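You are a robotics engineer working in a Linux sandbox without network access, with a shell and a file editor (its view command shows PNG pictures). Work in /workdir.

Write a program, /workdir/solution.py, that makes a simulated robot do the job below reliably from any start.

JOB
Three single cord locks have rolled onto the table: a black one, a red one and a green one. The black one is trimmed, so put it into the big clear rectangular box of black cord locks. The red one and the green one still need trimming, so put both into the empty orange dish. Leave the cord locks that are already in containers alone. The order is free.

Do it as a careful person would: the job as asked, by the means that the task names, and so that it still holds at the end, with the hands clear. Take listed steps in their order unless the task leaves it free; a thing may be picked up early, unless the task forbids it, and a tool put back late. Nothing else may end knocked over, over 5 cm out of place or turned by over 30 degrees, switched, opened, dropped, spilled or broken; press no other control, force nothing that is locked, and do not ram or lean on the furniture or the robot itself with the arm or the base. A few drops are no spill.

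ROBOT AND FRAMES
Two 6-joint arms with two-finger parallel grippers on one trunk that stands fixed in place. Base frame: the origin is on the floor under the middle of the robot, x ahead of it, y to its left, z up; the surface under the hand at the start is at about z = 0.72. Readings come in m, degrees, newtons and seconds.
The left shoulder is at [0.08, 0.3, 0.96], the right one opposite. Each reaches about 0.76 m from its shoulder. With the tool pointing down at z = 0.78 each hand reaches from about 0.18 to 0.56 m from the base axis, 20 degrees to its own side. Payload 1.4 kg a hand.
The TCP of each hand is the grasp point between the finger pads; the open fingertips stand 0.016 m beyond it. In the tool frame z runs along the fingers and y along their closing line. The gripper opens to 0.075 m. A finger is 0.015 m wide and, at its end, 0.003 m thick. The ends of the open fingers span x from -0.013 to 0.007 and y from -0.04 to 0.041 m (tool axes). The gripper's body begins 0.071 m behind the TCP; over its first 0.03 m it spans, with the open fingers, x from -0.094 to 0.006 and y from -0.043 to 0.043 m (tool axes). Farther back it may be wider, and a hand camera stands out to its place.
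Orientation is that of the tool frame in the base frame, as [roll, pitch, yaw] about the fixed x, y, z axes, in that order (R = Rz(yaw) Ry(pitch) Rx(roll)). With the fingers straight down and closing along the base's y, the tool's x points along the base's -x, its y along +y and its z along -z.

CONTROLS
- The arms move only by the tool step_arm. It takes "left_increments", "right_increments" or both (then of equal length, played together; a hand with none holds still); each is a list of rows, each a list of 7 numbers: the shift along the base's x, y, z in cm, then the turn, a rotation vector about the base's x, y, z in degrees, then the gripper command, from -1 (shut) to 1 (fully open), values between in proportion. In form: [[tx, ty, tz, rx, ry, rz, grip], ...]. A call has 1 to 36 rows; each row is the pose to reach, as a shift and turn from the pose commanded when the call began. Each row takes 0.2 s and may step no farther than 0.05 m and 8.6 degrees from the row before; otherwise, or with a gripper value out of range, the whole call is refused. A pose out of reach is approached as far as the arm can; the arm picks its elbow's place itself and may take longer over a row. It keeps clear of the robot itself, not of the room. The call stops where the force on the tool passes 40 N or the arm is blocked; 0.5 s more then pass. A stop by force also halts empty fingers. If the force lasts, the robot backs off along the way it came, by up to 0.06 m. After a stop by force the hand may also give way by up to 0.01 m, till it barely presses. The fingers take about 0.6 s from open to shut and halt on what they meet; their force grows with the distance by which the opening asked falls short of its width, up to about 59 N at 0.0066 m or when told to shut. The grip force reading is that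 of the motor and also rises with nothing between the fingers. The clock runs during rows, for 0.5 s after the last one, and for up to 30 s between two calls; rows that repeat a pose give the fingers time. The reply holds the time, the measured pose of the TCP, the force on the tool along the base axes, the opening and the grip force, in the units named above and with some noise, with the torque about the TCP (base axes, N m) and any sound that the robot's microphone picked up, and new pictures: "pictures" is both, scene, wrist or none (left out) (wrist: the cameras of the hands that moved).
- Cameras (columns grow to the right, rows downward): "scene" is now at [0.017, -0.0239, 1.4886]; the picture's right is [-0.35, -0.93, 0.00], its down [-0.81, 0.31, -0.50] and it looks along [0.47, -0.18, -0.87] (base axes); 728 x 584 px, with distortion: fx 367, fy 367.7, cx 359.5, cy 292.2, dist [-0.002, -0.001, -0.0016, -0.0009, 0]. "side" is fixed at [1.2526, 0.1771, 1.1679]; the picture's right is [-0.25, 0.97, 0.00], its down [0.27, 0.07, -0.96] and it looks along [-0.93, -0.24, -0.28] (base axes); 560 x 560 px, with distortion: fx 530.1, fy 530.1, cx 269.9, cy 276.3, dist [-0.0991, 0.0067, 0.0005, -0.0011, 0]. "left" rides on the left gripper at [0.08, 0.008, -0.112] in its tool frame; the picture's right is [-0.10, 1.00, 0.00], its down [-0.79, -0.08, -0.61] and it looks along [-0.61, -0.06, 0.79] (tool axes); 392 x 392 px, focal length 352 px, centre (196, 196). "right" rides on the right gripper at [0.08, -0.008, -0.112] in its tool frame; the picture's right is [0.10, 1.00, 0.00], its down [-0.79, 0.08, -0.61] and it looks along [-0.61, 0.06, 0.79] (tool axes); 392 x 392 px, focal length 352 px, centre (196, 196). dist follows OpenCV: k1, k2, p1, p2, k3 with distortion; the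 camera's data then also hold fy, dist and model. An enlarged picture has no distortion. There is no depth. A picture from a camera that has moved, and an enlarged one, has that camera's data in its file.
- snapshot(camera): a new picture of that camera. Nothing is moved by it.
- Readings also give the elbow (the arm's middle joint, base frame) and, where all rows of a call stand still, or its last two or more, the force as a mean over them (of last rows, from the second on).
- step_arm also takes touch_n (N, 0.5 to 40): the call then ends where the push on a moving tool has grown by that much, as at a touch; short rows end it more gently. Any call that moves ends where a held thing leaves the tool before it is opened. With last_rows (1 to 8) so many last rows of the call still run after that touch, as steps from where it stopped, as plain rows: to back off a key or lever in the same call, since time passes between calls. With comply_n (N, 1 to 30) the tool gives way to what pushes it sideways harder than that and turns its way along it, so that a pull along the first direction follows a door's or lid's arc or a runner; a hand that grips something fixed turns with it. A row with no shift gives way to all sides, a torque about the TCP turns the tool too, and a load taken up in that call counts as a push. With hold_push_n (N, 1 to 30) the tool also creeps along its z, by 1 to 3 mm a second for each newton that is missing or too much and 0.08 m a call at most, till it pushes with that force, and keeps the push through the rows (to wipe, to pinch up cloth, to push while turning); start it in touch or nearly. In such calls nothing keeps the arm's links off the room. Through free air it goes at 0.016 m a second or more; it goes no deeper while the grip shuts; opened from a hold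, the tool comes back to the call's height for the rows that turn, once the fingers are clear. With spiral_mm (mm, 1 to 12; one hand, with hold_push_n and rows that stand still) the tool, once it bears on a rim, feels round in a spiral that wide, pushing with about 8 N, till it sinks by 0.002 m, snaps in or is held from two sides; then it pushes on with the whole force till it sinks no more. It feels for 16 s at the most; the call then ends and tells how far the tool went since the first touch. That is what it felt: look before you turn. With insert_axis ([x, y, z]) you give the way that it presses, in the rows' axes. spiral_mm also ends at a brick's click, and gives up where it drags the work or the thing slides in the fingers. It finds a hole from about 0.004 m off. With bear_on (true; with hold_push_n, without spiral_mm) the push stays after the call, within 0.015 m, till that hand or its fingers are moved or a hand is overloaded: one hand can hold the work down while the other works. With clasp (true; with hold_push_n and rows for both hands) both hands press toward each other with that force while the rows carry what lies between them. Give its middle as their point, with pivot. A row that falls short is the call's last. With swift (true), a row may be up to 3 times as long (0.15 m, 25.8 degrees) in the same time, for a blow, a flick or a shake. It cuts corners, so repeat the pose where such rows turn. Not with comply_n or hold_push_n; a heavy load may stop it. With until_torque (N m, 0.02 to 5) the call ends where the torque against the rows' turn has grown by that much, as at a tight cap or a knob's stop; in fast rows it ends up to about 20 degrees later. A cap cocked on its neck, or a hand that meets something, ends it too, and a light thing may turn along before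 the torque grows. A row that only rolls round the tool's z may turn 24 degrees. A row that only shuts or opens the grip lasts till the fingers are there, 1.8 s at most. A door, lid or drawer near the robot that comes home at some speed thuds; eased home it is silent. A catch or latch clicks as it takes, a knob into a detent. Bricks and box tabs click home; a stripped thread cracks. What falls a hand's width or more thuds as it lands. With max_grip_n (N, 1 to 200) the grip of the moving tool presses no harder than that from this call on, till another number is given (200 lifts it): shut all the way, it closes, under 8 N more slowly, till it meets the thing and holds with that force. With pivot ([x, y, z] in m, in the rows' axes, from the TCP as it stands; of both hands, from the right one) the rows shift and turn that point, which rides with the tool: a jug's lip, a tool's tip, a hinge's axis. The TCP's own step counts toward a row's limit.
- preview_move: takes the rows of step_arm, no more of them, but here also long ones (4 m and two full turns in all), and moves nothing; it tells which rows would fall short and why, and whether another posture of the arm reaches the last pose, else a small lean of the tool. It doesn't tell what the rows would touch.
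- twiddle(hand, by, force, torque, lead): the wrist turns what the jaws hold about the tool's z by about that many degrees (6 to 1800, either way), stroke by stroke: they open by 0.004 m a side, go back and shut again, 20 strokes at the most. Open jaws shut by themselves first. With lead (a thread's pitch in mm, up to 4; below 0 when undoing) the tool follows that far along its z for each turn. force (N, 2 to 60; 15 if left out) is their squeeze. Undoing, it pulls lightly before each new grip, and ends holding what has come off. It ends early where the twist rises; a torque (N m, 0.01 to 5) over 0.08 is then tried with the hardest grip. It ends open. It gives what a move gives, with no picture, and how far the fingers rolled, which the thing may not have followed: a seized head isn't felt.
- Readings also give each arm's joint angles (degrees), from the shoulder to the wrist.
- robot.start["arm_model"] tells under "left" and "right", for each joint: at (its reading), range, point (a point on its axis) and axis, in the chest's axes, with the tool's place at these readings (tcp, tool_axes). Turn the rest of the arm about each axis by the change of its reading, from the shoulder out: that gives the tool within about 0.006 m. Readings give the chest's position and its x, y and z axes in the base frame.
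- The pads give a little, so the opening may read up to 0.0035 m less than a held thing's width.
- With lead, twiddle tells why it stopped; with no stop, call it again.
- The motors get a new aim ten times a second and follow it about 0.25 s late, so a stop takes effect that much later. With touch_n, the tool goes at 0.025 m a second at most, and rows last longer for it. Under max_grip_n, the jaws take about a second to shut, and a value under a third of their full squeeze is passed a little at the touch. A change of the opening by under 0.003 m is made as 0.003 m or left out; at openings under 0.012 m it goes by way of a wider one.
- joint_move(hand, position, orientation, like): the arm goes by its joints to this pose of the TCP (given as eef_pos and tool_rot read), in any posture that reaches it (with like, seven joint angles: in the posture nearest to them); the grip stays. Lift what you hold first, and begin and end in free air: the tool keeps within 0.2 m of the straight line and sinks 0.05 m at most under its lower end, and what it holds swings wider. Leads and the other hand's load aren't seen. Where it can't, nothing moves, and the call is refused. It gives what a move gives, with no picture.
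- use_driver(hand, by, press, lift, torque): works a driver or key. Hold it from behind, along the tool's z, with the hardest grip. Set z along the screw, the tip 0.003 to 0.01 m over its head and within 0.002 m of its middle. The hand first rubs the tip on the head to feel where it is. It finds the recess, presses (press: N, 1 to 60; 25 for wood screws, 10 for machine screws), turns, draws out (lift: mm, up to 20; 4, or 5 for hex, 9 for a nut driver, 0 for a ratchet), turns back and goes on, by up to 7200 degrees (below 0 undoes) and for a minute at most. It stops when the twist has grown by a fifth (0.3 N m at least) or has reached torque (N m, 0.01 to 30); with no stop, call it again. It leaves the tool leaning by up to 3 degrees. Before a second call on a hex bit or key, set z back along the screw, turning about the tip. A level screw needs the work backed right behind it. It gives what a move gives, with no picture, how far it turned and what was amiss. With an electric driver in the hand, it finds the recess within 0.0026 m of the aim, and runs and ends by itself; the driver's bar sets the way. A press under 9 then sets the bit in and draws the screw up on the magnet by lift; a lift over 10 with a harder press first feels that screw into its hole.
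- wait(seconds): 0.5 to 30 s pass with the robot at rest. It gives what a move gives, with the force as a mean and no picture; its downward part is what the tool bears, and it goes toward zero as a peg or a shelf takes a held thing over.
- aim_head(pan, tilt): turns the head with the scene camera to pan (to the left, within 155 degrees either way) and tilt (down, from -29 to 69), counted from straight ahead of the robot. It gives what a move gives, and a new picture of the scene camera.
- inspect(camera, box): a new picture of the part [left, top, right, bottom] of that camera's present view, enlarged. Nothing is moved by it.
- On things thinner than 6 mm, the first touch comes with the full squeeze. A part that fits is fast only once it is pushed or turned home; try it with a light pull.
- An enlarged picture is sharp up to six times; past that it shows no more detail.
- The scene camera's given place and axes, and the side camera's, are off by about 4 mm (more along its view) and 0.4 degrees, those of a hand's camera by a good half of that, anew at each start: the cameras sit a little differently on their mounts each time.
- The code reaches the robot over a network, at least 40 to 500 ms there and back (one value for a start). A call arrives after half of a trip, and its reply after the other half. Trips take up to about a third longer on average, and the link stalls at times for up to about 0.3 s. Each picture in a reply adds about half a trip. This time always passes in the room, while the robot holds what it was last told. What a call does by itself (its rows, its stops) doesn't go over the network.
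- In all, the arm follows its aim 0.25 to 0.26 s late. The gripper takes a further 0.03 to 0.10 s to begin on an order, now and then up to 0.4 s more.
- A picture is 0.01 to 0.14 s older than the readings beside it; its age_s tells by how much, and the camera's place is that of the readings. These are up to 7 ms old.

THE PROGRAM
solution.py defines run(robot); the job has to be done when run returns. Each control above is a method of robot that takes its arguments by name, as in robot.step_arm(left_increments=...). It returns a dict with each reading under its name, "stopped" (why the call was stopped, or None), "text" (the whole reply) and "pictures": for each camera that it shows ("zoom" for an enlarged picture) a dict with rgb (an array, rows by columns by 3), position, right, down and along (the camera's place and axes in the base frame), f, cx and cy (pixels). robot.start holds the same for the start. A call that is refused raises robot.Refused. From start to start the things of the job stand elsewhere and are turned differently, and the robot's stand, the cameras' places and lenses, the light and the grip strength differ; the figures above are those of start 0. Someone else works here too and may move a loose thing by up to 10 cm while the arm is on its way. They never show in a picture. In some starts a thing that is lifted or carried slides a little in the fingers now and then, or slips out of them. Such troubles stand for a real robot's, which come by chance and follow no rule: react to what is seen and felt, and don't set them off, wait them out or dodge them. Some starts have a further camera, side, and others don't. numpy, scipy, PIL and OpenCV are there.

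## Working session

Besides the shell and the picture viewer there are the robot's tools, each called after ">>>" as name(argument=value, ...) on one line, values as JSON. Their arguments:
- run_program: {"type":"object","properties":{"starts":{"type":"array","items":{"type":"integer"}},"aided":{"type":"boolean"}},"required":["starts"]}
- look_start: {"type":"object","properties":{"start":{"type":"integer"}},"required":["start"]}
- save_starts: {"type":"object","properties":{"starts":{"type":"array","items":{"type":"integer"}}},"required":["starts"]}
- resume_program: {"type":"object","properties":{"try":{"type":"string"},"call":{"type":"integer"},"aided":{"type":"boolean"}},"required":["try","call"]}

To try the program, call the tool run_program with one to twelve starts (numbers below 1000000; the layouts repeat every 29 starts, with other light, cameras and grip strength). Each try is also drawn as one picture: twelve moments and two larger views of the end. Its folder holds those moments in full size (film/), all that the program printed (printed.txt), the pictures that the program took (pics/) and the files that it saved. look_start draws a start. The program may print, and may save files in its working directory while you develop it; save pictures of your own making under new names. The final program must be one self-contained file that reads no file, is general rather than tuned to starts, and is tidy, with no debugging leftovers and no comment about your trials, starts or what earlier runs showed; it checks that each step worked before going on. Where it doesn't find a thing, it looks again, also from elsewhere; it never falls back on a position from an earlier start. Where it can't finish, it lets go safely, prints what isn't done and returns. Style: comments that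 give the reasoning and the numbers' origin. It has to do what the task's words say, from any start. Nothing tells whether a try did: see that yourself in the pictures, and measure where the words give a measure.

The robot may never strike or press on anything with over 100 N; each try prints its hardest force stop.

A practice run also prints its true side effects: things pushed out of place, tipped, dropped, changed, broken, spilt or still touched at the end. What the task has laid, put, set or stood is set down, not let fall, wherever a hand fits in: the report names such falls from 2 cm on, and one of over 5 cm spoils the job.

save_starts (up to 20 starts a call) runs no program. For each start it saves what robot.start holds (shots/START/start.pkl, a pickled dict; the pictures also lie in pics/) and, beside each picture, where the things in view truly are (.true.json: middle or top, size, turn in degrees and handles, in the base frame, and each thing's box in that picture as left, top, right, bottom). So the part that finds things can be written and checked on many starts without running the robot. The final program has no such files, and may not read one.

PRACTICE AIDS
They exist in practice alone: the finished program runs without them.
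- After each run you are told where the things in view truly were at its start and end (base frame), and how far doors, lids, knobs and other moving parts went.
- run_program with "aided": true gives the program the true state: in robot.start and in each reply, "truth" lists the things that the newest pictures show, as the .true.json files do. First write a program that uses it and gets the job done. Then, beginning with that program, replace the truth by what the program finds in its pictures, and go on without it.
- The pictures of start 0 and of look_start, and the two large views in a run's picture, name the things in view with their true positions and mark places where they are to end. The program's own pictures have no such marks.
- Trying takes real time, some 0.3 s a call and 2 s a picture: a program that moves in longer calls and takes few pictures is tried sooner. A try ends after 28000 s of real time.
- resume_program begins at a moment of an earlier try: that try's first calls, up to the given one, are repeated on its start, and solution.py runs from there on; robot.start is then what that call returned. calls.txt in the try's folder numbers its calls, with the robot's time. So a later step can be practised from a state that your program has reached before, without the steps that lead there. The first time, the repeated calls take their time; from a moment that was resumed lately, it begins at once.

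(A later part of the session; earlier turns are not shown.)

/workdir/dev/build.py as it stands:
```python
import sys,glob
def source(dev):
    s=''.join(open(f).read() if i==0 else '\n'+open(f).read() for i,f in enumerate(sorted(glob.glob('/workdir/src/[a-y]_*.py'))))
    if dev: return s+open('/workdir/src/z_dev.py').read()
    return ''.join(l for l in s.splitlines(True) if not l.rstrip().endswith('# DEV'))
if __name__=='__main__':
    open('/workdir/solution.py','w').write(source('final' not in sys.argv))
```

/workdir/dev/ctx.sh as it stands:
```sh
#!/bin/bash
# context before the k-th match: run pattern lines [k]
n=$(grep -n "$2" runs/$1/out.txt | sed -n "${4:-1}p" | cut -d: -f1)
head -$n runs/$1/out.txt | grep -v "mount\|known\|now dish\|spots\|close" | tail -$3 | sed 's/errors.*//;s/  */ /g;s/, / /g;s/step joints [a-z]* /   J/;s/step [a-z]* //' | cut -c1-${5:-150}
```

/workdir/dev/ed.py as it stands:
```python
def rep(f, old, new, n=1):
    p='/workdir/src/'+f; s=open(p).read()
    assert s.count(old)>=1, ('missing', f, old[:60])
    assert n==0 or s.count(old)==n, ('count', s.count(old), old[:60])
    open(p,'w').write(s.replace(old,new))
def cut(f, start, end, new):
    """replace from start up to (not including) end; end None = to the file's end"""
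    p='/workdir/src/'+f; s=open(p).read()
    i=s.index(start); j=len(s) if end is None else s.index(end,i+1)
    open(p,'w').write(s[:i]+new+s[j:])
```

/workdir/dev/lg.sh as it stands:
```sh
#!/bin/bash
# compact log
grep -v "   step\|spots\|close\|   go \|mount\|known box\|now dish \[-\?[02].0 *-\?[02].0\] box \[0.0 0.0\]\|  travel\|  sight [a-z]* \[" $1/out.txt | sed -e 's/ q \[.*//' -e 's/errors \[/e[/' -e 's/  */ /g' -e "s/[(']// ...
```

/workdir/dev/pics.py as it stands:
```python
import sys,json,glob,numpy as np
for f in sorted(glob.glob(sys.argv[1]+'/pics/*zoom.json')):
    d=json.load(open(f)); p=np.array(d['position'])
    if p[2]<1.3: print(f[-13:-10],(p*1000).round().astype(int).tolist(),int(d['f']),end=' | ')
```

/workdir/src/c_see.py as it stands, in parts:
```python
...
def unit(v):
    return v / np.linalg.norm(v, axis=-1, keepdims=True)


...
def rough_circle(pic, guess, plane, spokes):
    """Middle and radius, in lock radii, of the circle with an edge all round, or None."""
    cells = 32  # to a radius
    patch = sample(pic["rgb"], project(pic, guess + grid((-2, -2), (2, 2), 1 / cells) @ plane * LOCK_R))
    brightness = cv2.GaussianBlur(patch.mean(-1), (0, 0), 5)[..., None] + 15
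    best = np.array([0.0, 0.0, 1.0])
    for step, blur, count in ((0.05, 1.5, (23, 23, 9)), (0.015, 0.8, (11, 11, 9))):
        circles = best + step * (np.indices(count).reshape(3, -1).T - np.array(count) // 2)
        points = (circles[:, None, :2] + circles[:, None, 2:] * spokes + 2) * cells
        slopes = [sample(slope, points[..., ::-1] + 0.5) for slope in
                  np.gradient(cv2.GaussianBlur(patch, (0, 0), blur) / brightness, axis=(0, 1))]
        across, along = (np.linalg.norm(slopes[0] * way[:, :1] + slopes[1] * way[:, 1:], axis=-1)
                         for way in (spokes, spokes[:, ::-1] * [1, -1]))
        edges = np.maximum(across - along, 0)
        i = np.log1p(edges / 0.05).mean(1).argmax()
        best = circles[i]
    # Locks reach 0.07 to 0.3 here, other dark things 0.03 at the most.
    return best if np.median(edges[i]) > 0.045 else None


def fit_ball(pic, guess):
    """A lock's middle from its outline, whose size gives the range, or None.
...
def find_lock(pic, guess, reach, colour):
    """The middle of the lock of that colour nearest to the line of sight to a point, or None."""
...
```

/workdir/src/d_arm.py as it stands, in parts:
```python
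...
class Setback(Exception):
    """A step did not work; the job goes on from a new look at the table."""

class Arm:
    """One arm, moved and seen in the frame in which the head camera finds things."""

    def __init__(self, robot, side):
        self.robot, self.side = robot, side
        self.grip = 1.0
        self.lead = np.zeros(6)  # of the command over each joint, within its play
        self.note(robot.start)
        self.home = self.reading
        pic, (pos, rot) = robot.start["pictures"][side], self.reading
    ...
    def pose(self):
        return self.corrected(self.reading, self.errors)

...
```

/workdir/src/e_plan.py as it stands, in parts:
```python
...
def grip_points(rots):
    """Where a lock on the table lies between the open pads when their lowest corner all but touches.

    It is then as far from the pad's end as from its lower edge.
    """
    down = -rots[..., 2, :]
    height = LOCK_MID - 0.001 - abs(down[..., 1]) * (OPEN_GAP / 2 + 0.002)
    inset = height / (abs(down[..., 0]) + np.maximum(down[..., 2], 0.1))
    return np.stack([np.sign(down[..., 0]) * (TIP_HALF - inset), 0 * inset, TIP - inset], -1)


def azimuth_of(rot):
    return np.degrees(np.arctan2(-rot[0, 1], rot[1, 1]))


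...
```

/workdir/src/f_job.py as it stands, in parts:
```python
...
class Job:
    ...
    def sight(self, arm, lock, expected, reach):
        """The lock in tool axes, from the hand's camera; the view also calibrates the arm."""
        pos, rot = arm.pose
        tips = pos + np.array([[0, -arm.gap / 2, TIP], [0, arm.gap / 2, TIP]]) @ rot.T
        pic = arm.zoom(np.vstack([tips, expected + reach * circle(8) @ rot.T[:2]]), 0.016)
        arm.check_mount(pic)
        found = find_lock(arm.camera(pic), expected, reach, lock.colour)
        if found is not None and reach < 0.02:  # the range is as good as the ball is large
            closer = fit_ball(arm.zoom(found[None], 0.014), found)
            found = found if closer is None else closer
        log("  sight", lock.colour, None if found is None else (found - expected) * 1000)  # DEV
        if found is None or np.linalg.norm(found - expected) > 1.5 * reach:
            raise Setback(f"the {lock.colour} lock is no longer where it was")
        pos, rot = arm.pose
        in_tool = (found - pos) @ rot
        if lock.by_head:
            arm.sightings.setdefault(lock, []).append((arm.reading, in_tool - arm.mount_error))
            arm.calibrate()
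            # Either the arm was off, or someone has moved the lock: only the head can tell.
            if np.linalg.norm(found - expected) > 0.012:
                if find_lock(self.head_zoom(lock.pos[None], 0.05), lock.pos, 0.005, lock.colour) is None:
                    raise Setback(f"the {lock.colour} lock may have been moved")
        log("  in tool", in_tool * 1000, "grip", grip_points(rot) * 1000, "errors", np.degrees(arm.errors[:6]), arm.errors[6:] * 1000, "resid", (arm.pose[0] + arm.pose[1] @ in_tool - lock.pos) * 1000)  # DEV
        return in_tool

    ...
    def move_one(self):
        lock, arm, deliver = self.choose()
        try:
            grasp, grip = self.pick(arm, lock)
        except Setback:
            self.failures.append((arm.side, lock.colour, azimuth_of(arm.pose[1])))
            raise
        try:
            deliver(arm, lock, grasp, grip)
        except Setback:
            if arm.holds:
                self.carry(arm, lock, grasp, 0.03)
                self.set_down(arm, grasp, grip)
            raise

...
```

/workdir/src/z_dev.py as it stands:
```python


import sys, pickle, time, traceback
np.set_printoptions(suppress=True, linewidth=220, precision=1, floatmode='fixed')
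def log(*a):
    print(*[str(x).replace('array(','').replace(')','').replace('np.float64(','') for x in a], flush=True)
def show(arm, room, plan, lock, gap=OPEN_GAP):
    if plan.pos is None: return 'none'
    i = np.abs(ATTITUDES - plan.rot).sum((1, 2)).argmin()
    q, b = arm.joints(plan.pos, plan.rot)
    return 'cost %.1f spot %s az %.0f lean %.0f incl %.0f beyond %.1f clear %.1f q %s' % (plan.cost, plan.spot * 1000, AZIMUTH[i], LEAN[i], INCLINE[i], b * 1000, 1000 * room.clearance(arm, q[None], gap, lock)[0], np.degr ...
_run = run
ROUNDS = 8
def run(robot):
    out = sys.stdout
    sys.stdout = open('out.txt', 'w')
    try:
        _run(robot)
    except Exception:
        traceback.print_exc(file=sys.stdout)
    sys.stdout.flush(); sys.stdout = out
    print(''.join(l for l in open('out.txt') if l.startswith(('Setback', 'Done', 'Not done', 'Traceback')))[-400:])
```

```bash
cd /workdir && python3 dev/pics.py runs/033_start40 | tr '|' '\n' | sed -n 16,34p | tr '\n' '|'; grep -n "LOOK" runs/033_start40/out.txt | sed -n 5,7p
```

```text
 056 [518, 227, 930] 549 | 059 [521, 207, 895] 925 | 060 [521, 207, 895] 2463 | 065 [521, 206, 879] 944 | 066 [521, 206, 879] 2261 | 072 [521, 207, 869] 913 | 073 [521, 207, 869] 2059 | 074 [521, 207, 869] 913 | 075 [521, 207, 869] 2122 | 077 [522, 206, 868] 913 | 078 [522, 206, 868] 2090 | 081 [522, 206, 868] 944 | 082 [522, 206, 868] 3448 | 084 [521, 207, 868] 944 | 085 [521, 207, 868] 3448 | 093 [387, 282, 877] 547 | 096 [410, 275, 840] 878 | 097 [410, 275, 840] 2299 | 101 [412, 275, 829] 944 |122:LOOK [519.2 243.1 737.3] gap 0.03 t [-3.0 -0.7 12.0] miss [-0.0  1.8 -0.7] ball [518.2 238.7 727.5]
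125:LOOK [519.4 242.5 736.6] gap 0.03 t [-34.3  -5.7  56.6] miss [ -0.5  16.0 -53.6] ball [517.9 252.3 673.9]
128:LOOK [519.4 242.6 736.4] gap 0.03 t [-83.5 -10.5 134.5] miss [  -3.0   34.5 -143.9] ball [515.5 270.9 583.3]
```

```bash
cd /workdir && python3 -c "
from PIL import Image
fs=['074','075','077','078']
W=Image.new('RGB',(1000,1000))
for k,f in enumerate(fs):
    W.paste(Image.open('runs/033_start40/pics/%s_zoom.png'%f).convert('RGB').resize((500,500),Image.LANCZOS),((k%2)*500,(k//2)*500))
W.save('/tmp/m.png')"
```

```text
(no output)
```

View /tmp/m.png

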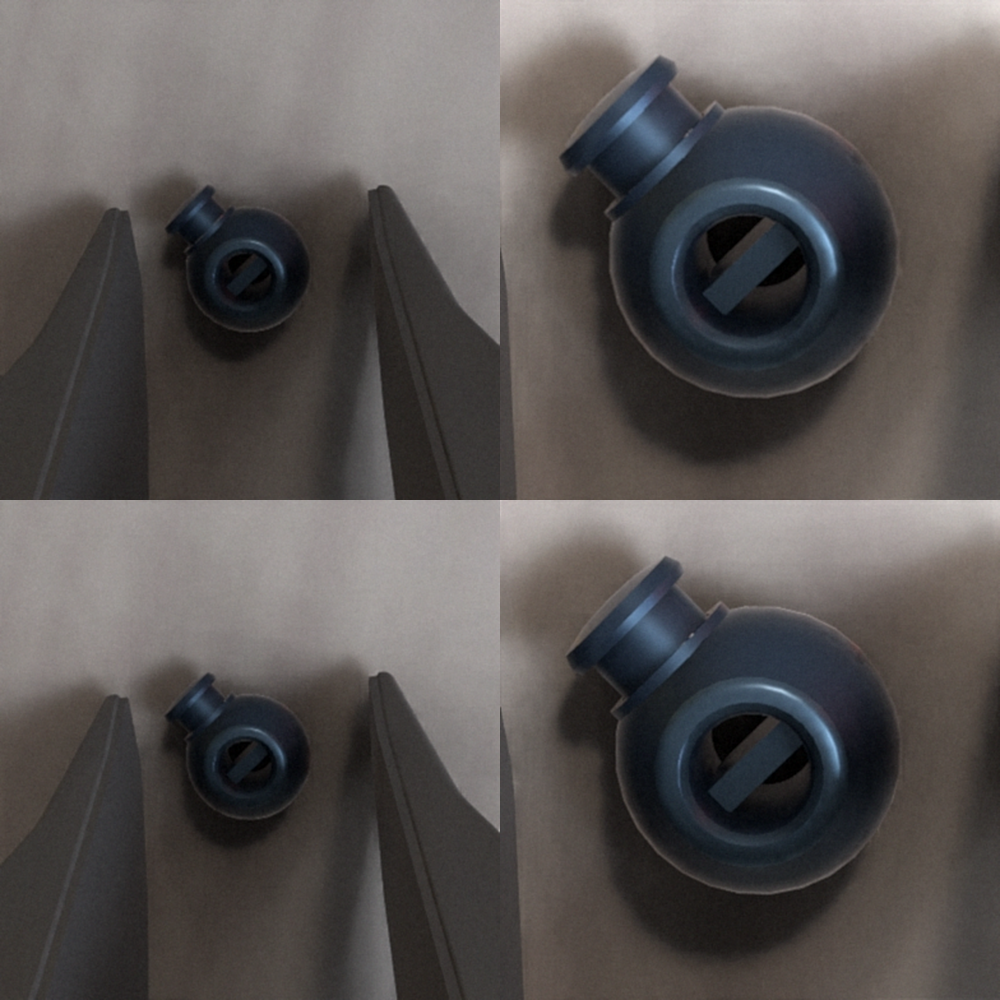

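```bash
cd /workdir && cat > dev/t_rim.py <<'E'
import sys,json
sys.path.insert(0,'/workdir/dev')
from build import source
from PIL import Image
exec(source(True))
def load(f):
    d=json.load(open(f+'.json')); p={k:np.array(d[k]) if isinstance(d[k],list) else d[k] for k in d}
    p['rgb']=np.array(Image.open(f+'.png').convert('RGB')); return p
rng=np.random.default_rng(0)
for n,(u,v),f0 in (('074',(247,268),0),('075',(253,251),0),('077',(248,257),0),('078',(257,248),0),('081',(248,257),0)):
    p=load('runs/033_start40/pics/%s_zoom'%n); u,v=u*392/500,v*392/500
    ray=unit(p['along']+p['right']*(u-p['cx'])/p['f']+p['down']*(v-p['cy'])/p['f'])
    out=[]
    for r in (0.137,0.145,0.15,0.155,0.163):
        g=p['position']+r*ray+rng.normal(0,0.001,3)
        b=find_lock(p,g,0.012,'black') if p['f']<1500 else fit_ball(p,g)
        out.append(None if b is None else round(1000*np.linalg.norm(b-p['position']),1))
    print(n,*out)
E
python3 dev/t_rim.py; python3 - <<'E'
import sys; sys.path.insert(0,'dev')
from ed import rep
rep('c_see.py','(0.05, 1.5, (23, 23, 9))','(0.05, 1.5, (23, 23, 5))')
E
python3 dev/t_rim.py
```

```text
074 150.0 149.9 150.0 270.9 150.0
075 147.7 147.8 147.5 206.5 203.5
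077 152.3 152.4 147.0 270.0 269.5
078 147.4 147.4 147.4 202.3 201.9
081 148.9 149.5 149.4 270.9 149.0
074 150.0 149.9 150.0 150.1 150.0
075 147.7 147.8 147.5 147.8 148.1
077 149.2 152.4 147.0 149.3 149.6
078 120.6 147.4 147.4 147.5 147.4
081 148.9 149.5 149.4 149.3 149.0
```

```bash
cd /workdir && python3 - <<'E'
import sys; sys.path.insert(0,'dev')
from ed import rep
rep('e_plan.py','LOCK_MID - 0.001 -','LOCK_MID - 0.0015 -')
E
python3 dev/build.py
```

```text
(no output)
```

>>> run_program(starts=[8,13,21,28], aided=true)

```text
start 8: the program ran to its end; ended at 244 s after 149 calls; force stops 0; side effects: none; picture: runs/034_start8/film.png
truly, at the start (base frame, m): cord lock middle [0.588, 0.204, 0.726], turned 97.0 degrees; storage box middle [0.604, -0.105, 0.788], turned -174.0 degrees; cord lock middle [0.539, 0.106, 0.726], turned -135.0 degrees; plastic dish middle [0.303, -0.044, 0.739], turned -169.0 degrees; cord lock middle [0.487, 0.183, 0.726], turned -142.0 degrees; green cord lock plunger middle [0.481, 0.178, 0.726], slid to -0.0 (shut 0.0, open 0.003); black cord lock plunger middle [0.587, 0.211, 0.726], slid to -0.0 (shut 0.0, open 0.003); red cord lock plunger middle [0.534, 0.101, 0.726], slid to -0.0 (shut 0.0, open 0.003); power bank plug middle [0.377, 0.356, 0.548], turned 136.0 degrees; power lead middle [0.451, 0.311, 0.547]; record key middle [0.512, 0.317, 0.561], slid to -0.0 (shut 0.0, open 0.001); carrying loop middle [0.44, 0.35, 0.535]; recorder fan middle [0.54, 0.334, 0.553], turned to 0.0 degrees (shut 0.0, open 360.0); kitchen scale middle [0.595, -0.565, 0.729], turned -90.0 degrees; recorder plug middle [0.543, 0.29, 0.55], turned 156.0 degrees; power bank middle [0.424, 0.421, 0.54], turned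 136.0 degrees
truly, at the end (base frame, m): cord lock middle [0.612, -0.077, 0.755], turned 48.0 degrees; storage box middle [0.604, -0.105, 0.788], turned -174.0 degrees; cord lock middle [0.287, -0.027, 0.73], turned 116.0 degrees; plastic dish middle [0.298, -0.048, 0.739], turned -169.0 degrees; cord lock middle [0.297, -0.067, 0.732], turned 106.0 degrees; kitchen scale tare button middle [0.509, -0.62, 0.739], slid to -0.0 (shut 0.0, open 0.002); kitchen scale middle [0.595, -0.565, 0.729], turned -90.0 degrees; sanding block middle [0.55, -0.715, 0.735], turned -178.0 degrees; power bank plug middle [0.377, 0.356, 0.548], turned 136.0 degrees; power bank middle [0.424, 0.421, 0.54], turned 136.0 degrees; carrying loop middle [0.44, 0.35, 0.535]; power lead middle [0.451, 0.311, 0.547]; record key middle [0.512, 0.317, 0.561], slid to -0.0 (shut 0.0, open 0.001); rubber stamp middle [0.525, -0.795, 0.759], turned -180.0 degrees; recorder fan middle [0.54, 0.334, 0.553], turned to 0.0 degrees (shut 0.0, open 360.0); green cord lock plunger middle [0.295, -0.06, 0.729], slid to -0.0 (shut 0.0, open 0.003)
truly, parts that move: green cord lock plunger slides from 0 (shut) to 3 (open) mm: -0 at the start, -0 to -0 on the way, -0 at the end; black cord lock plunger slides from 0 (shut) to 3 (open) mm: -0 at the start, -0 to -0 on the way, -0 at the end; red cord lock plunger slides from 0 (shut) to 3 (open) mm: -0 at the start, -0 to -0 on the way, -0 at the end; record key slides from 0 (shut) to 1 (open) mm: -0 at the start, -0 to -0 on the way, -0 at the end; recorder fan turns from 0 (shut) to 360 (open) degrees: 0 at the start, 0 to 0 on the way, 0 at the end; kitchen scale tare button slides from 0 (shut) to 2 (open) mm: -0 at the start, -0 to -0 on the way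, -0 at the end
Done: the black cord lock is in the box, the red and the green one are in the dish.

start 13: the program ran to its end; ended at 363 s after 197 calls; force stops 0; side effects: none; picture: runs/034_start13/film.png
truly, at the start (base frame, m): cord lock middle [0.703, 0.184, 0.726], turned 64.0 degrees; storage box middle [0.704, -0.067, 0.788], turned 108.0 degrees; cord lock middle [0.629, 0.266, 0.726], turned 51.0 degrees; plastic dish middle [0.394, 0.056, 0.739], turned 180.0 degrees; cord lock middle [0.508, 0.24, 0.726], turned -76.0 degrees; green cord lock plunger middle [0.51, 0.233, 0.726], slid to -0.0 (shut 0.0, open 0.003); red cord lock plunger middle [0.634, 0.272, 0.726], slid to -0.0 (shut 0.0, open 0.003); kitchen scale tare button middle [0.509, -0.57, 0.739], slid to -0.0 (shut 0.0, open 0.002); kitchen scale middle [0.595, -0.515, 0.729], turned -90.0 degrees; power lead middle [0.451, 0.361, 0.547]; record key middle [0.512, 0.367, 0.561], slid to -0.0 (shut 0.0, open 0.001); power bank plug middle [0.377, 0.406, 0.548], turned 136.0 degrees; black cord lock plunger middle [0.706, 0.191, 0.726], slid to -0.0 (shut 0.0, open 0.003); carrying loop middle [0.44, 0.4, 0.535]; recorder plug middle [0.543, 0.34, 0.55], turned 156.0 degrees; recorder fan middle [0.54, 0.384, 0.553], turned to 0.0 degrees (shut 0.0, open 360.0)
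truly, at the end (base frame, m): cord lock middle [0.699, -0.022, 0.754], turned -141.0 degrees; storage box middle [0.704, -0.067, 0.788], turned 108.0 degrees; cord lock middle [0.383, 0.042, 0.73], turned 62.0 degrees; plastic dish middle [0.395, 0.053, 0.739], turned 180.0 degrees; cord lock middle [0.411, 0.066, 0.731], turned -137.0 degrees; kitchen scale tare button middle [0.509, -0.57, 0.739], slid to -0.0 (shut 0.0, open 0.002); kitchen scale middle [0.595, -0.515, 0.729], turned -90.0 degrees; sanding block middle [0.55, -0.665, 0.735], turned -178.0 degrees; power bank plug middle [0.377, 0.406, 0.548], turned 136.0 degrees; rubber stamp middle [0.525, -0.745, 0.759], turned -180.0 degrees; power bank middle [0.424, 0.471, 0.54], turned 136.0 degrees; power lead middle [0.451, 0.361, 0.547]; carrying loop middle [0.44, 0.4, 0.535]; record key middle [0.512, 0.367, 0.561], slid to -0.0 (shut 0.0, open 0.001); recorder fan middle [0.54, 0.384, 0.553], turned to 0.0 degrees (shut 0.0, open 360.0); recorder plug middle [0.543, 0.34, 0.55], turned 156.0 degrees
truly, parts that move: green cord lock plunger slides from 0 (shut) to 3 (open) mm: -0 at the start, -0 to -0 on the way, -0 at the end; red cord lock plunger slides from 0 (shut) to 3 (open) mm: -0 at the start, -0 to -0 on the way, -0 at the end; kitchen scale tare button slides from 0 (shut) to 2 (open) mm: -0 at the start, -0 to -0 on the way, -0 at the end; record key slides from 0 (shut) to 1 (open) mm: -0 at the start, -0 to -0 on the way, -0 at the end; black cord lock plunger slides from 0 (shut) to 3 (open) mm: -0 at the start, -0 to 2.6 on the way, -0 at the end; recorder fan turns from 0 (shut) to 360 (open) degrees: 0 at the start, 0 to 0 on the way, 0 at the end
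Setback: the black lock may have been moved
Done: the black cord lock is in the box, the red and the green one are in the dish.

start 21: the program ran to its end; ended at 298 s after 196 calls; force stops 0; side effects: none; picture: runs/034_start21/film.png
truly, at the start (base frame, m): cord lock middle [0.733, 0.079, 0.726], turned -88.0 degrees; storage box middle [0.704, -0.143, 0.788], turned 179.0 degrees; cord lock middle [0.491, 0.132, 0.726], turned 97.0 degrees; plastic dish middle [0.349, 0.07, 0.739], turned -11.0 degrees; cord lock middle [0.683, 0.041, 0.726], turned -166.0 degrees; red cord lock plunger middle [0.49, 0.139, 0.726], slid to -0.0 (shut 0.0, open 0.003); power bank plug middle [0.377, 0.306, 0.548], turned 136.0 degrees; power lead middle [0.451, 0.261, 0.547]; record key middle [0.512, 0.267, 0.561], slid to -0.0 (shut 0.0, open 0.001); carrying loop middle [0.44, 0.3, 0.535]; power bank middle [0.424, 0.371, 0.54], turned 136.0 degrees; recorder fan middle [0.54, 0.284, 0.553], turned to 0.0 degrees (shut 0.0, open 360.0); recorder plug middle [0.543, 0.24, 0.55], turned 156.0 degrees; data recorder middle [0.548, 0.283, 0.54], turned 156.0 degrees; kitchen scale middle [0.595, -0.615, 0.729], turned -90.0 degrees; kitchen scale tare button middle [0.509, -0.67, 0.739], slid to -0.0 (shut 0.0, open 0.002)
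truly, at the end (base frame, m): cord lock middle [0.713, -0.104, 0.763], turned -57.0 degrees; storage box middle [0.704, -0.143, 0.788], turned 179.0 degrees; cord lock middle [0.351, 0.09, 0.73], turned 82.0 degrees; plastic dish middle [0.35, 0.069, 0.739], turned -11.0 degrees; cord lock middle [0.366, 0.053, 0.73], turned 161.0 degrees; kitchen scale tare button middle [0.509, -0.67, 0.739], slid to -0.0 (shut 0.0, open 0.002); kitchen scale middle [0.595, -0.615, 0.729], turned -90.0 degrees; red cord lock plunger middle [0.352, 0.098, 0.73], slid to -0.0 (shut 0.0, open 0.003); power bank middle [0.424, 0.371, 0.54], turned 136.0 degrees; power bank plug middle [0.377, 0.306, 0.548], turned 136.0 degrees; sanding block middle [0.55, -0.765, 0.735], turned -178.0 degrees; carrying loop middle [0.44, 0.3, 0.535]; power lead middle [0.451, 0.261, 0.547]; record key middle [0.512, 0.267, 0.561], slid to -0.0 (shut 0.0, open 0.001); green cord lock plunger middle [0.359, 0.056, 0.73], slid to -0.0 (shut 0.0, open 0.003); recorder fan middle [0.54, 0.284, 0.553], turned to 0.0 degrees (shut 0.0, open 360.0)
truly, parts that move: red cord lock plunger slides from 0 (shut) to 3 (open) mm: -0 at the start, -0 to -0 on the way, -0 at the end; record key slides from 0 (shut) to 1 (open) mm: -0 at the start, -0 to -0 on the way, -0 at the end; recorder fan turns from 0 (shut) to 360 (open) degrees: 0 at the start, 0 to 0 on the way, 0 at the end; kitchen scale tare button slides from 0 (shut) to 2 (open) mm: -0 at the start, -0 to -0 on the way, -0 at the end; green cord lock plunger slides from 0 (shut) to 3 (open) mm: -0 at the start, -0 to -0 on the way, -0 at the end; black cord lock plunger slides from 0 (shut) to 3 (open) mm: -0 at the start, -0 to -0 on the way, -0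 at the end
Done: the black cord lock is in the box, the red and the green one are in the dish.

start 28: the program ran to its end; ended at 219 s after 166 calls; force stops 0; side effects: none; picture: runs/034_start28/film.png
truly, at the start (base frame, m): cord lock middle [0.735, 0.258, 0.726], turned 10.0 degrees; storage box middle [0.709, -0.015, 0.788], turned -91.0 degrees; cord lock middle [0.486, 0.184, 0.726], turned -53.0 degrees; plastic dish middle [0.394, -0.097, 0.739], turned 80.0 degrees; cord lock middle [0.497, 0.229, 0.726], turned 66.0 degrees; green cord lock plunger middle [0.5, 0.236, 0.726], slid to -0.0 (shut 0.0, open 0.003); power bank plug middle [0.427, 0.406, 0.548], turned 136.0 degrees; power bank key middle [0.419, 0.444, 0.561], slid to -0.0 (shut 0.0, open 0.001); power lead middle [0.501, 0.361, 0.547]; kitchen scale middle [0.645, -0.515, 0.729], turned -90.0 degrees; record key middle [0.562, 0.367, 0.561], slid to -0.0 (shut 0.0, open 0.001); carrying loop middle [0.49, 0.4, 0.535]; black cord lock plunger middle [0.742, 0.259, 0.726], slid to -0.0 (shut 0.0, open 0.003); recorder plug middle [0.593, 0.34, 0.55], turned 156.0 degrees; power bank middle [0.474, 0.471, 0.54], turned 136.0 degrees; recorder fan middle [0.59, 0.384, 0.553], turned to 0.0 degrees (shut 0.0, open 360.0)
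truly, at the end (base frame, m): cord lock middle [0.689, 0.086, 0.767], turned -108.0 degrees; storage box middle [0.709, -0.015, 0.788], turned -91.0 degrees; cord lock middle [0.399, -0.122, 0.73], turned -105.0 degrees; plastic dish middle [0.394, -0.099, 0.739], turned 80.0 degrees; cord lock middle [0.374, -0.092, 0.73], turned 16.0 degrees; kitchen scale tare button middle [0.559, -0.57, 0.739], slid to -0.0 (shut 0.0, open 0.002); kitchen scale middle [0.645, -0.515, 0.729], turned -90.0 degrees; power bank key middle [0.419, 0.444, 0.561], slid to -0.0 (shut 0.0, open 0.001); sanding block middle [0.6, -0.665, 0.735], turned -178.0 degrees; red cord lock plunger middle [0.397, -0.129, 0.73], slid to -0.0 (shut 0.0, open 0.003); power bank plug middle [0.427, 0.406, 0.548], turned 136.0 degrees; power bank middle [0.474, 0.471, 0.54], turned 136.0 degrees; rubber stamp middle [0.575, -0.745, 0.759], turned -180.0 degrees; green cord lock plunger middle [0.381, -0.09, 0.73], slid to -0.0 (shut 0.0, open 0.003); power lead middle [0.501, 0.361, 0.547]; carrying loop middle [0.49, 0.4, 0.535]
truly, parts that move: green cord lock plunger slides from 0 (shut) to 3 (open) mm: -0 at the start, -0 to -0 on the way, -0 at the end; power bank key slides from 0 (shut) to 1 (open) mm: -0 at the start, -0 to -0 on the way, -0 at the end; record key slides from 0 (shut) to 1 (open) mm: -0 at the start, -0 to -0 on the way, -0 at the end; black cord lock plunger slides from 0 (shut) to 3 (open) mm: -0 at the start, -0 to -0 on the way, -0 at the end; recorder fan turns from 0 (shut) to 360 (open) degrees: 0 at the start, 0 to 0 on the way, 0 at the end; kitchen scale tare button slides from 0 (shut) to 2 (open) mm: -0 at the start, -0 to -0 on the way, -0 at the end; red cord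 lock plunger slides from 0 (shut) to 3 (open) mm: -0 at the start, -0 to -0 on the way, -0 at the end
Done: the black cord lock is in the box, the red and the green one are in the dish.
```

```bash
cd /workdir && python3 dev/grasps.py runs/034_start* | sed 's/  */ /g;s/\[ /[/g;s/034_start//'; grep -h "down by\|^ dish\|^ box\|^ relay" runs/034_start*/out.txt | sed 's/ q .*//;s/spot \[[^]]*\]//' | awk '/down by/{print p,$0;next}{p=$0}' ; dev/ctx.sh 034_start8 "down by" 26 1 170
```

```text
13 gre lean 0 inc 0 pl -20 t [0.3 -1.9 11.4] m [-2.3 -0.0 0.4] moved [-1.8 0.5 -1.2] gap 0.0147 Fx 2.6 el 62.3 
13 red lean 25 inc 0 pl 18 t [1.5 -0.6 11.1] m [-0.0 -0.8 1.1] moved [-1.3 1.4 -0.4] gap 0.0145 Fx 11.7 el 41.5 
13 bla lean 44 inc 0 pl 86 t [1.9 0. 11.6] m [-0.6 0.3 0.7] moved [0.6 -0.1 0. ] gap 0.017 Fx -6.1 el 46.2 
13 bla lean 15 inc 0 pl 22 t [0.4 -0.9 11.4] m [1.1 -0.4 0.9] moved [-0.6 -0.5 -1. ] gap 0.0147 Fx 5.2 el 48.2 
21 red lean 10 inc 0 pl 171 t [2.5 -1.1 10.7] m [-1.5 1.1 1.1] moved [-0.1 -0.2 0. ] gap 0.015 Fx -2.8 el 76.7 
21 gre lean 46 inc -14 pl -149 t [3.1 0.2 15.9] m [1.5 -0.1 0.4] moved [1.1 0.2 -1.1] gap 0.0146 Fx -6.1 el 44.3 
21 bla lean 52 inc 14 pl -54 t [3.8 0.5 15.5] m [0.7 -0.1 0.6] T moved [-2.7 0.5 -2.5] gap 0.0142 Fx 9.2 el 22.1 
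21 bla lean 5 inc 0 pl -170 t [1. 1. 13.5] m [-1.0 0.7 -1.1] moved [2.4 1.4 -0.6] gap 0.0148 Fx -2.7 el 62.8 
28 gre lean 0 inc 0 pl 19 t [0.2 -0.4 10.9] m [-0.5 -1.0 0.7] moved [-0.4 -0.7 -0.1] gap 0.0146 Fx 1.6 el 70.0 
28 red lean 20 inc 0 pl -18 t [3. -0.4 11.7] m [-1.5 0.6 0.1] moved [-1.3 0.7 -1.9] gap 0.0146 Fx -0.9 el 99.5 
28 bla lean 46 inc 0 pl 20 t [1.7 -0.1 12.3] m [-0.1 -0.0 0.5] moved [0.9 0.1 -0.3] gap 0.0144 Fx 2.8 el 39.3 
8 gre lean 0 inc 0 pl -162 t [-1.5 0.8 11.9] m [-0.1 0.8 0.1] moved [0. 0. -1.3] gap 0.0147 Fx -2.2 el 69.2 
8 bla lean 15 inc 0 pl 160 t [0. 1.7 13.3] m [2.2 -0.5 -0.9] moved [2.5 0.4 0.1] gap 0.0147 Fx -10.9 el 47.3 
8 red lean -20 inc 0 pl 156 t [-1.7 1.7 11.9] m [-1.5 0.9 0.2] T moved [-1.2 0.4 3.8] gap 0.0145 Fx 10.2 el 39.1 
 dish cost 1.0  az -90 lean 0 incl 0 beyond -106.6 clear 19.3   down by [ 2.3 -2.2  1.0]
 dish cost 1.1  az 45 lean 25 incl 0 beyond -123.1 clear 20.4   down by [0.8 0.3 3.3]
 relay cost 4.1  az -38 lean 42 incl 0 beyond -140.1 clear 30.5   down by [ 2.9 -1.4  3.6]
 box cost 9.8  az -135 lean -5 incl 42 beyond -4.8 clear 6.3   down by [ 0.8 -0.2  0.2]
 dish cost 0.8  az -90 lean 10 incl 0 beyond -171.6 clear 20.4   down by [-0.0  0.1  2.3]
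 dish cost 0.7  az -45 lean 35 incl 0 beyond -245.2 clear 24.5   down by [ 2.2 -1.7  1.7]
 relay cost 4.4  az -45 lean 44 incl 14 beyond -141.0 clear 22.5   down by [ 4.1 -3.4  4.4]
 box cost 0.9  az 120 lean 10 incl -42 beyond -17.5 clear 22.6   down by [ 0.5 -1.1  1.5]
 dish cost 1.2  az 0 lean 5 incl 0 beyond -14.7 clear 19.0   down by [-1.4  2.2  7.6]
 dish cost 1.2  az -90 lean 20 incl 0 beyond -28.4 clear 18.8   down by [-0.0  0.3  5.1]
 box cost 7.1  az -90 lean 10 incl 35 beyond -5.8 clear 10.5   down by [-2.8  0.0 -4.6]
 dish cost 1.0  az -45 lean 0 incl 0 beyond -57.2 clear 19.8   down by [-1.1  2.0  5.2]
 box cost 1.3  az -150 lean -10 incl 35 beyond -28.0 clear 20.4   down by [-0.4  2.1 -2.1]
 dish cost 1.7  az -45 lean -10 incl 0 beyond -57.4 clear 19.0   down by [1.4 0.6 4.9]
 10 [306.7 -72.2 796.3] gap 0.0143 13.4 F [-1.3 4.7 2.4] el 67.4 
    J10 [-0.18 -4.13 -14.05 17.85 0.27 0.63] [0.0 0.0 -0.2 0.1 0.1 0.0] [-0.28 -3.21 -15.01 18.29 0.08 0.52] [-0.25 -0.6 -0.1 0.05 0.05 0.05]
 1 [305.8 -70.4 789.4] gap 0.0143 12.8 F [-1.7 2.8 1.5] el 67.4 
    J1 [0.0 -0.65 -0.0 0.47 0.05 -0.0] [0.0 0.0 0.0 0.0 0.0 -0.0] [0.01 -1.0 0.15 0.03 0.05 0.1] [-0.25 -0.6 -0.1 0.05 0.05 0.05]
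 1 [306.5 -71.9 785.1] gap 0.0143 13.4 F [-1.1 1.6 1.7] el 67.5 
    J1 [0.0 -0.64 -0.0 0.54 0.04 0.0] [0.0 0.0 0.0 0.0 0.0 0.0] [-0.02 -0.44 -0.16 0.91 -0.04 -0.02] [-0.25 -0.6 -0.1 0.05 0.05 0.05]
 1 [306.7 -71.9 779.8] gap 0.0143 13.4 F [-6.4 7.9 1.8] el 67.4 
    J1 [-0.0 -0.64 0.0 0.51 0.06 -0.0] [0.0 0.0 0.0 0.0 0.0 -0.0] [-0.01 -0.75 0.14 0.4 0.06 0.09] [-0.25 -0.6 -0.1 0.05 0.05 0.05]
 1 [306.3 -70.5 773.8] gap 0.0143 13.3 F [-3.4 4.9 0.7] el 67.4 
    J1 [0.0 -0.64 -0.0 0.53 0.06 -0.0] [0.0 0.0 -0.0 0.0 0.0 -0.0] [0.09 -0.76 -0.05 0.32 -0.09 0.08] [-0.25 -0.6 -0.1 0.05 0.05 0.05]
 1 [307.0 -71.1 769.9] gap 0.0143 13.2 F [-2.1 2.0 0.6] el 67.4 
    J1 [0.0 -0.62 0.0 0.61 0.05 0.0] [0.0 0.0 0.0 0.0 0.0 0.0] [0.02 -0.49 0.01 0.57 0.02 0.02] [-0.25 -0.6 -0.1 0.05 0.05 0.05]
 1 [308.3 -71.5 764.6] gap 0.0143 13.2 F [-2.5 1.7 2.2] el 67.5 
    J1 [0.0 -0.63 0.0 0.6 0.04 0.0] [0.0 0.0 0.0 0.0 0.0 0.0] [0.08 -0.58 -0.14 0.91 0.03 0.18] [-0.25 -0.6 -0.1 0.05 0.05 0.05]
 1 [308.6 -72.1 759.9] gap 0.0143 13.4 F [-2.0 1.1 1.6] el 67.5 
    J1 [0.0 -0.63 0.0 0.57 -0.02 -0.0] [0.0 0.0 0.0 0.0 -0.03 -0.0] [-0.02 -0.65 0.11 0.53 -0.0 0.08] [-0.25 -0.6 -0.1 0.05 0.02 0.05]
 1 [307.1 -71.8 754.3] gap 0.0143 13.5 F [-4.2 6.1 1.9] el 67.5 
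    J1 [0.0 -0.63 -0.0 0.54 -0.02 0.0] [0.0 0.0 -0.0 0.0 -0.03 0.0] [-0.14 -0.65 -0.14 0.48 0.05 -0.14] [-0.25 -0.6 -0.1 0.05 -0.01 0.05]
 1 [307.4 -70.3 748.2] gap 0.0143 13.2 F [-5.5 6.2 0.9] el 67.3 
    J1 [0.0 -0.59 -0.0 0.73 0.21 0.0] [0.0 0.0 -0.0 0.0 0.06 0.0] [-0.01 -0.91 0.25 0.18 0.42 -0.01] [-0.25 -0.6 -0.1 0.05 0.05 0.05]
 1 [307.8 -70.8 747.6] gap 0.0143 13.4 F [-3.6 3.3 3.1] el 67.3 
    J1 [0.0 -0.63 -0.0 0.56 -0.0 0.0] [0.0 0.0 -0.0 0.0 -0.0 0.0] [0.03 -0.1 0.06 0.15 -0.08 0.03] [-0.25 -0.6 -0.1 0.05 0.05 0.05]
 1 [307.7 -70.9 747.3] gap 0.0143 13.0 F [-4.5 6.4 4.9] el 67.3 
    J1 [0.0 -0.61 0.0 0.39 -0.0 0.0] [0.0 0.0 0.0 0.0 -0.01 0.0] [-0.02 -0.04 0.0 0.04 0.0 -0.02] [-0.25 -0.6 -0.1 0.05 0.04 0.05]
 1 [307.4 -70.5 748.1] gap 0.0143 13.4 F [-1.6 3.1 1.2] el 67.2 
 down by [-1.1 2.0 5.2]
```

```bash
cd /workdir && grep "now dish\|^survey\|down by" runs/034_start8/out.txt | cut -c1-150; n=$(grep -n "down by" runs/034_start8/out.txt | sed -n 3p | cut -d: -f1); sed -n "$((n-12)),$((n+12))p" runs/034_start8/out.txt | sed 's/  */ /g;s/, / /g;s/step joints [a-z]* /   J/;s/step [a-z]* //' | cut -c1-160; dev/ctx.sh 034_start13 Setback 9 1 200
```

```text
survey dish [300.0 -40.0] box [ 600.0 -100.0] 8.0 [('black', [586.7, 208.0, 726.4], 100.0, ('green', [485.7, 187.3, 726.4], 220.0, ('red', [537.5, 109
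  now dish [0.0 0.0] box [0.0 0.0]
  now dish [0.0 0.0] box [0.0 0.0]
  now dish [0.0 0.0] box [0.0 0.0]
  down by [-1.1  2.0  5.2]
survey dish [298.0 -40.0] box [ 600.0 -100.0] 8.0 [('green', [314.2, -51.2, 730.4], 152.0, ('black', [586.7, 208.0, 726.4], 100.0, ('red', [537.4, 109
  now dish [0.0 0.0] box [0.0 0.0]
  now dish [0.0 0.0] box [0.0 0.0]
  now dish [0.0 0.0] box [0.0 0.0]
  down by [-0.4  2.1 -2.1]
survey dish [298.0 -40.0] box [ 600.0 -100.0] 8.0 [('green', [314.2, -51.2, 730.4], 152.0, ('red', [537.4, 109.9, 726.4], 224.0] {'red'}
  now dish [0.0 0.0] box [0.0 0.0]
  now dish [0.0 0.0] box [0.0 0.0]
  now dish [0.0 0.0] box [0.0 0.0]
  down by [1.4 0.6 4.9]
survey dish [294.0 -44.0] box [ 600.0 -100.0] 8.0 [('green', [296.0, -62.6, 730.4], 112.0, ('red', [285.4, -22.5, 730.4], 112.0] set(
    J1 [0.0 -0.59 0.0 0.71 0.01 0.0] [0.0 0.0 0.0 0.0 0.0 0.0] [-0.08 -0.8 0.43 0.46 0.02 0.02] [-0.25 -0.6 -0.1 0.05 0.05 0.05]
 1 [278.9 -40.6 749.7] gap 0.0145 10.1 F [-4.3 4.9 2.6] el 67.3 
    J1 [-0.0 -0.62 -0.0 0.6 0.12 -0.0] [-0.0 0.0 -0.0 0.0 0.0 -0.0] [0.06 -0.43 0.05 0.26 0.07 -0.03] [-0.25 -0.6 -0.1 0.05 0.05 0.05]
 1 [279.4 -41.1 749.5] gap 0.0145 9.9 F [2.9 -4.4 2.0] el 67.2 
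    J1 [-0.0 -0.41 -0.0 0.48 -0.04 -0.0] [-0.0 0.0 0.0 0.0 -0.06 -0.0] [0.0 0.03 -0.05 0.21 0.04 -0.0] [-0.25 -0.6 -0.1 0.05 -0.01 0.05]
 1 [279.4 -40.4 748.5] gap 0.0143 9.6 F [-4.4 6.5 5.4] el 67.4 
    J1 [0.0 -0.41 -0.0 0.31 -0.09 0.0] [0.0 0.0 0.0 0.0 -0.04 0.0] [0.07 -0.08 -0.13 0.11 -0.02 -0.03] [-0.25 -0.6 -0.1 0.05 -0.05 0.05]
 1 [279.9 -41.2 747.7] gap 0.0143 9.8 F [0.5 -0.8 5.1] el 67.4 
    J1 [0.0 -0.63 -0.0 0.58 0.0 0.0] [0.0 0.0 0.0 0.0 0.0 0.0] [-0.03 -0.11 0.08 0.22 0.05 0.06] [-0.25 -0.6 -0.1 0.05 -0.05 0.05]
 1 [280.2 -41.6 745.6] gap 0.0145 11.0 F [0.2 0.3 6.0] el 67.4 
    J1 [0.0 -0.66 0.0 0.43 0.01 0.0] [0.0 0.0 0.0 0.0 0.01 0.0] [-0.05 -0.16 -0.14 0.48 0.13 -0.05] [-0.25 -0.6 -0.1 0.05 -0.04 0.05]
 1 [280.4 -40.4 746.3] gap 0.0145 10.2 F [-0.9 0.9 6.0] el 67.4 
 down by [1.4 0.6 4.9]
 6 [280.0 -40.2 746.3] gap 0.0244 0.1 F [-0.6 0.0 3.8] el 67.5 
 travel left height 920.0 clear 87.08265525004947
 go left by [ 0.0 0.0 172.6]
 17 [281.0 -40.1 914.0] gap 0.0244 0.0 F [0.0 0.5 -1.4] el 68.9 
    J17 [0.0 24.4 -0.78 -11.99 0.0 0.0] [0.0 1.2 0.2 -0.1 0.0 -0.0] [0.13 23.87 -1.52 -10.93 -0.03 0.03] [-0.25 0.6 0.1 -0.05 -0.04 0.05]
 25 [355.1 450.0 920.0] gap 0.0244 0.0 F [2.2 0.6 -0.3] el 93.4 
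    J25 [82.79 16.62 -23.78 6.69 1.38 9.22] [0.5 -1.2 0.0 0.0 0.09 -0.07] [82.66 17.26 -24.6 7.18 1.32 8.67] [0.25 -0.6 0.1 -0.05 0.05 -0.02]
 spots green [[297.5 -62.5]]
 close green 0.9947231471361292
 spots red [[285.7 -23.0]]
 close red 1.002223320036521
survey dish [294.0 -44.0] box [ 600.0 -100.0] 8.0 [('green' [296.0 -62.6 730.4] 112.0 ('red' [285.4 -22.5 730.4] 112.0] set(
 grasp right cost 4.1 spot [555.1 147.3 726.4] az 30 lean 46 incl 0 beyond -13.2 clear 17.5 q [ 44.0 11.0 -28.0 -28.0 -10.0 10.0]
 travel right height 918.1999999999995 clear 48.273424772611214
 26 [506.0 119.0 919.4] gap 0.03 0.0 F [1.3 -0.2 0.3] el 57.7 
    J26 [73.75 -25.49 32.12 38.81 -10.96 10.96] [0.5 0.0 0.0 0.1 0.0 -0.1] [73.78 -25.54 32.26 39.09 -11.19 10.84] [0.25 -0.6 0.1 0.05 0.05 -0.05]
 go right by [ -1.2 -0.7 -134.3]
 14 [505.3 119.3 788.9] gap 0.03 0.1 F [-2.5 -3.5 2.9] el 71.4 
    J14 [-0.04 -9.5 -13.67 22.8 0.23 0.12] [-0.22 0.0 -0.2 0.0 0.0 0.1] [0.04 -9.07 -13.87 23.06 0.08 0.07] [0.03 -0.6 -0.1 0.05 0.05 0.05]
 sight black [15.7 18.0 13.3]
Setback: the black lock may have been moved
```

```bash
cd /workdir && dev/lg.sh runs/034_start13 200 | grep -v "in tool\|miss" | tail -18; grep "errors" runs/034_start13/out.txt | tail -6 | sed 's/.*errors//'
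```

```text
survey dish [382.0 50.0] box [687.0 -65.0] -71.5 [green, [401.6, 64.2, 730.4], 220.0, red, [373.2, 40.2, 730.4], 60.0, black, [689.2, 181.7, 726.4], 64.0] {black}
options black [9.7, left, to_table, 13.4, left, to_box]
 grasp left cost 3.7 spot [689.2 181.7 726.4] az -22 lean 44 incl 0 beyond -24.1 clear 25.9
 grasp left cost 3.6 spot [689.2 181.7 726.4] az -22 lean 44 incl 0 beyond -23.9 clear 25.9
 relay cost 4.1 spot [550.0 150.0 726.4] az -38 lean 42 incl 0 beyond -140.1 clear 30.5
 down by [ 2.9 -1.4 3.6]
survey dish [384.0 50.0] box [687.0 -65.0] -71.5 [green, [401.6, 64.2, 730.4], 220.0, red, [373.0, 40.5, 730.4], 60.0, black, [555.1, 147.3, 726.4], 52.0] {black}
options black [5.8, right, to_box, 9.9, left, to_box, 16.9, left, to_table]
 grasp right cost 4.1 spot [555.1 147.3 726.4] az 30 lean 46 incl 0 beyond -13.2 clear 17.5
Setback: the black lock may have been moved
survey dish [384.0 50.0] box [687.0 -65.0] -71.5 [green, [401.6, 64.2, 730.4], 220.0, red, [373.3, 40.5, 730.4], 60.0, black, [555.1, 147.4, 726.4], 52.0] {black}
options black [9.9, left, to_box, 10.0, right, to_box, 17.4, left, to_table]
 grasp left cost 0.6 spot [555.1 147.4 726.4] az 30 lean 15 incl 0 beyond -23.7 clear 28.9
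 grasp left cost 0.3 spot [555.1 147.4 726.4] az 30 lean 15 incl 0 beyond -24.3 clear 28.9
 box cost 9.8 spot [685.0 -17.5 769.4] az -135 lean -5 incl 42 beyond -4.8 clear 6.3
 down by [ 0.8 -0.2 0.2]
survey dish [382.0 50.0] box [687.0 -65.0] -71.5 [green, [401.6, 64.2, 730.4], 220.0, red, [373.3, 40.4, 730.4], 60.0] set
Done: the black cord lock is in the box, the red and the green one are in the dish.
 [-0.1 -0.5 -1.2  0.0 -1.9  0.0] [-5.5  5.5 10.3] resid [ 2.4 -2.2  1.1]
 [-0.1 -0.6 -1.3  0.1 -2.0 -0.3] [-5.0  5.8 11.4] resid [ 0.8 -1.9  1.5]
 [ 0.1 -0.6 -1.3  0.2 -2.0 -0.5] [-4.9  4.2 12.1] resid [-0.8  1.1 -2.3]
 [ 0.1 -0.6 -1.3  0.1 -1.9 -0.5] [-4.7  3.1 11.3] resid [-1.9  1.2 -0.1]
 [ 0.2 -0.6 -1.2  0.0 -1.8 -0.6] [-4.6  2.6 10.5] resid [-3.6  0.3  2.0]
 [ 0.2 -0.6 -1.3  0.1 -1.9 -0.8] [-4.4  3.0 10.9] resid [-3.4 -0.7  1.6]
```

```bash
cd /workdir && python3 - <<'E'
import sys; sys.path.insert(0,'dev')
from ed import rep
rep('d_arm.py','''class Arm:
''','''class Doubt(Setback):
    """Nothing has failed, but the head has to look at the table before the hand goes on."""


class Arm:
''')
rep('f_job.py','raise Setback(f"the {lock.colour} lock may have been moved")','raise Doubt(f"the {lock.colour} lock may have been moved")')
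rep('f_job.py','''        except Setback:
            self.failures.append((arm.side, lock.colour, azimuth_of(arm.pose[1])))
            raise''','''        except Setback as setback:
            if not isinstance(setback, Doubt):
                self.failures.append((arm.side, lock.colour, azimuth_of(arm.pose[1])))
            raise''')
E
python3 dev/build.py
```

```text
(no output)
```

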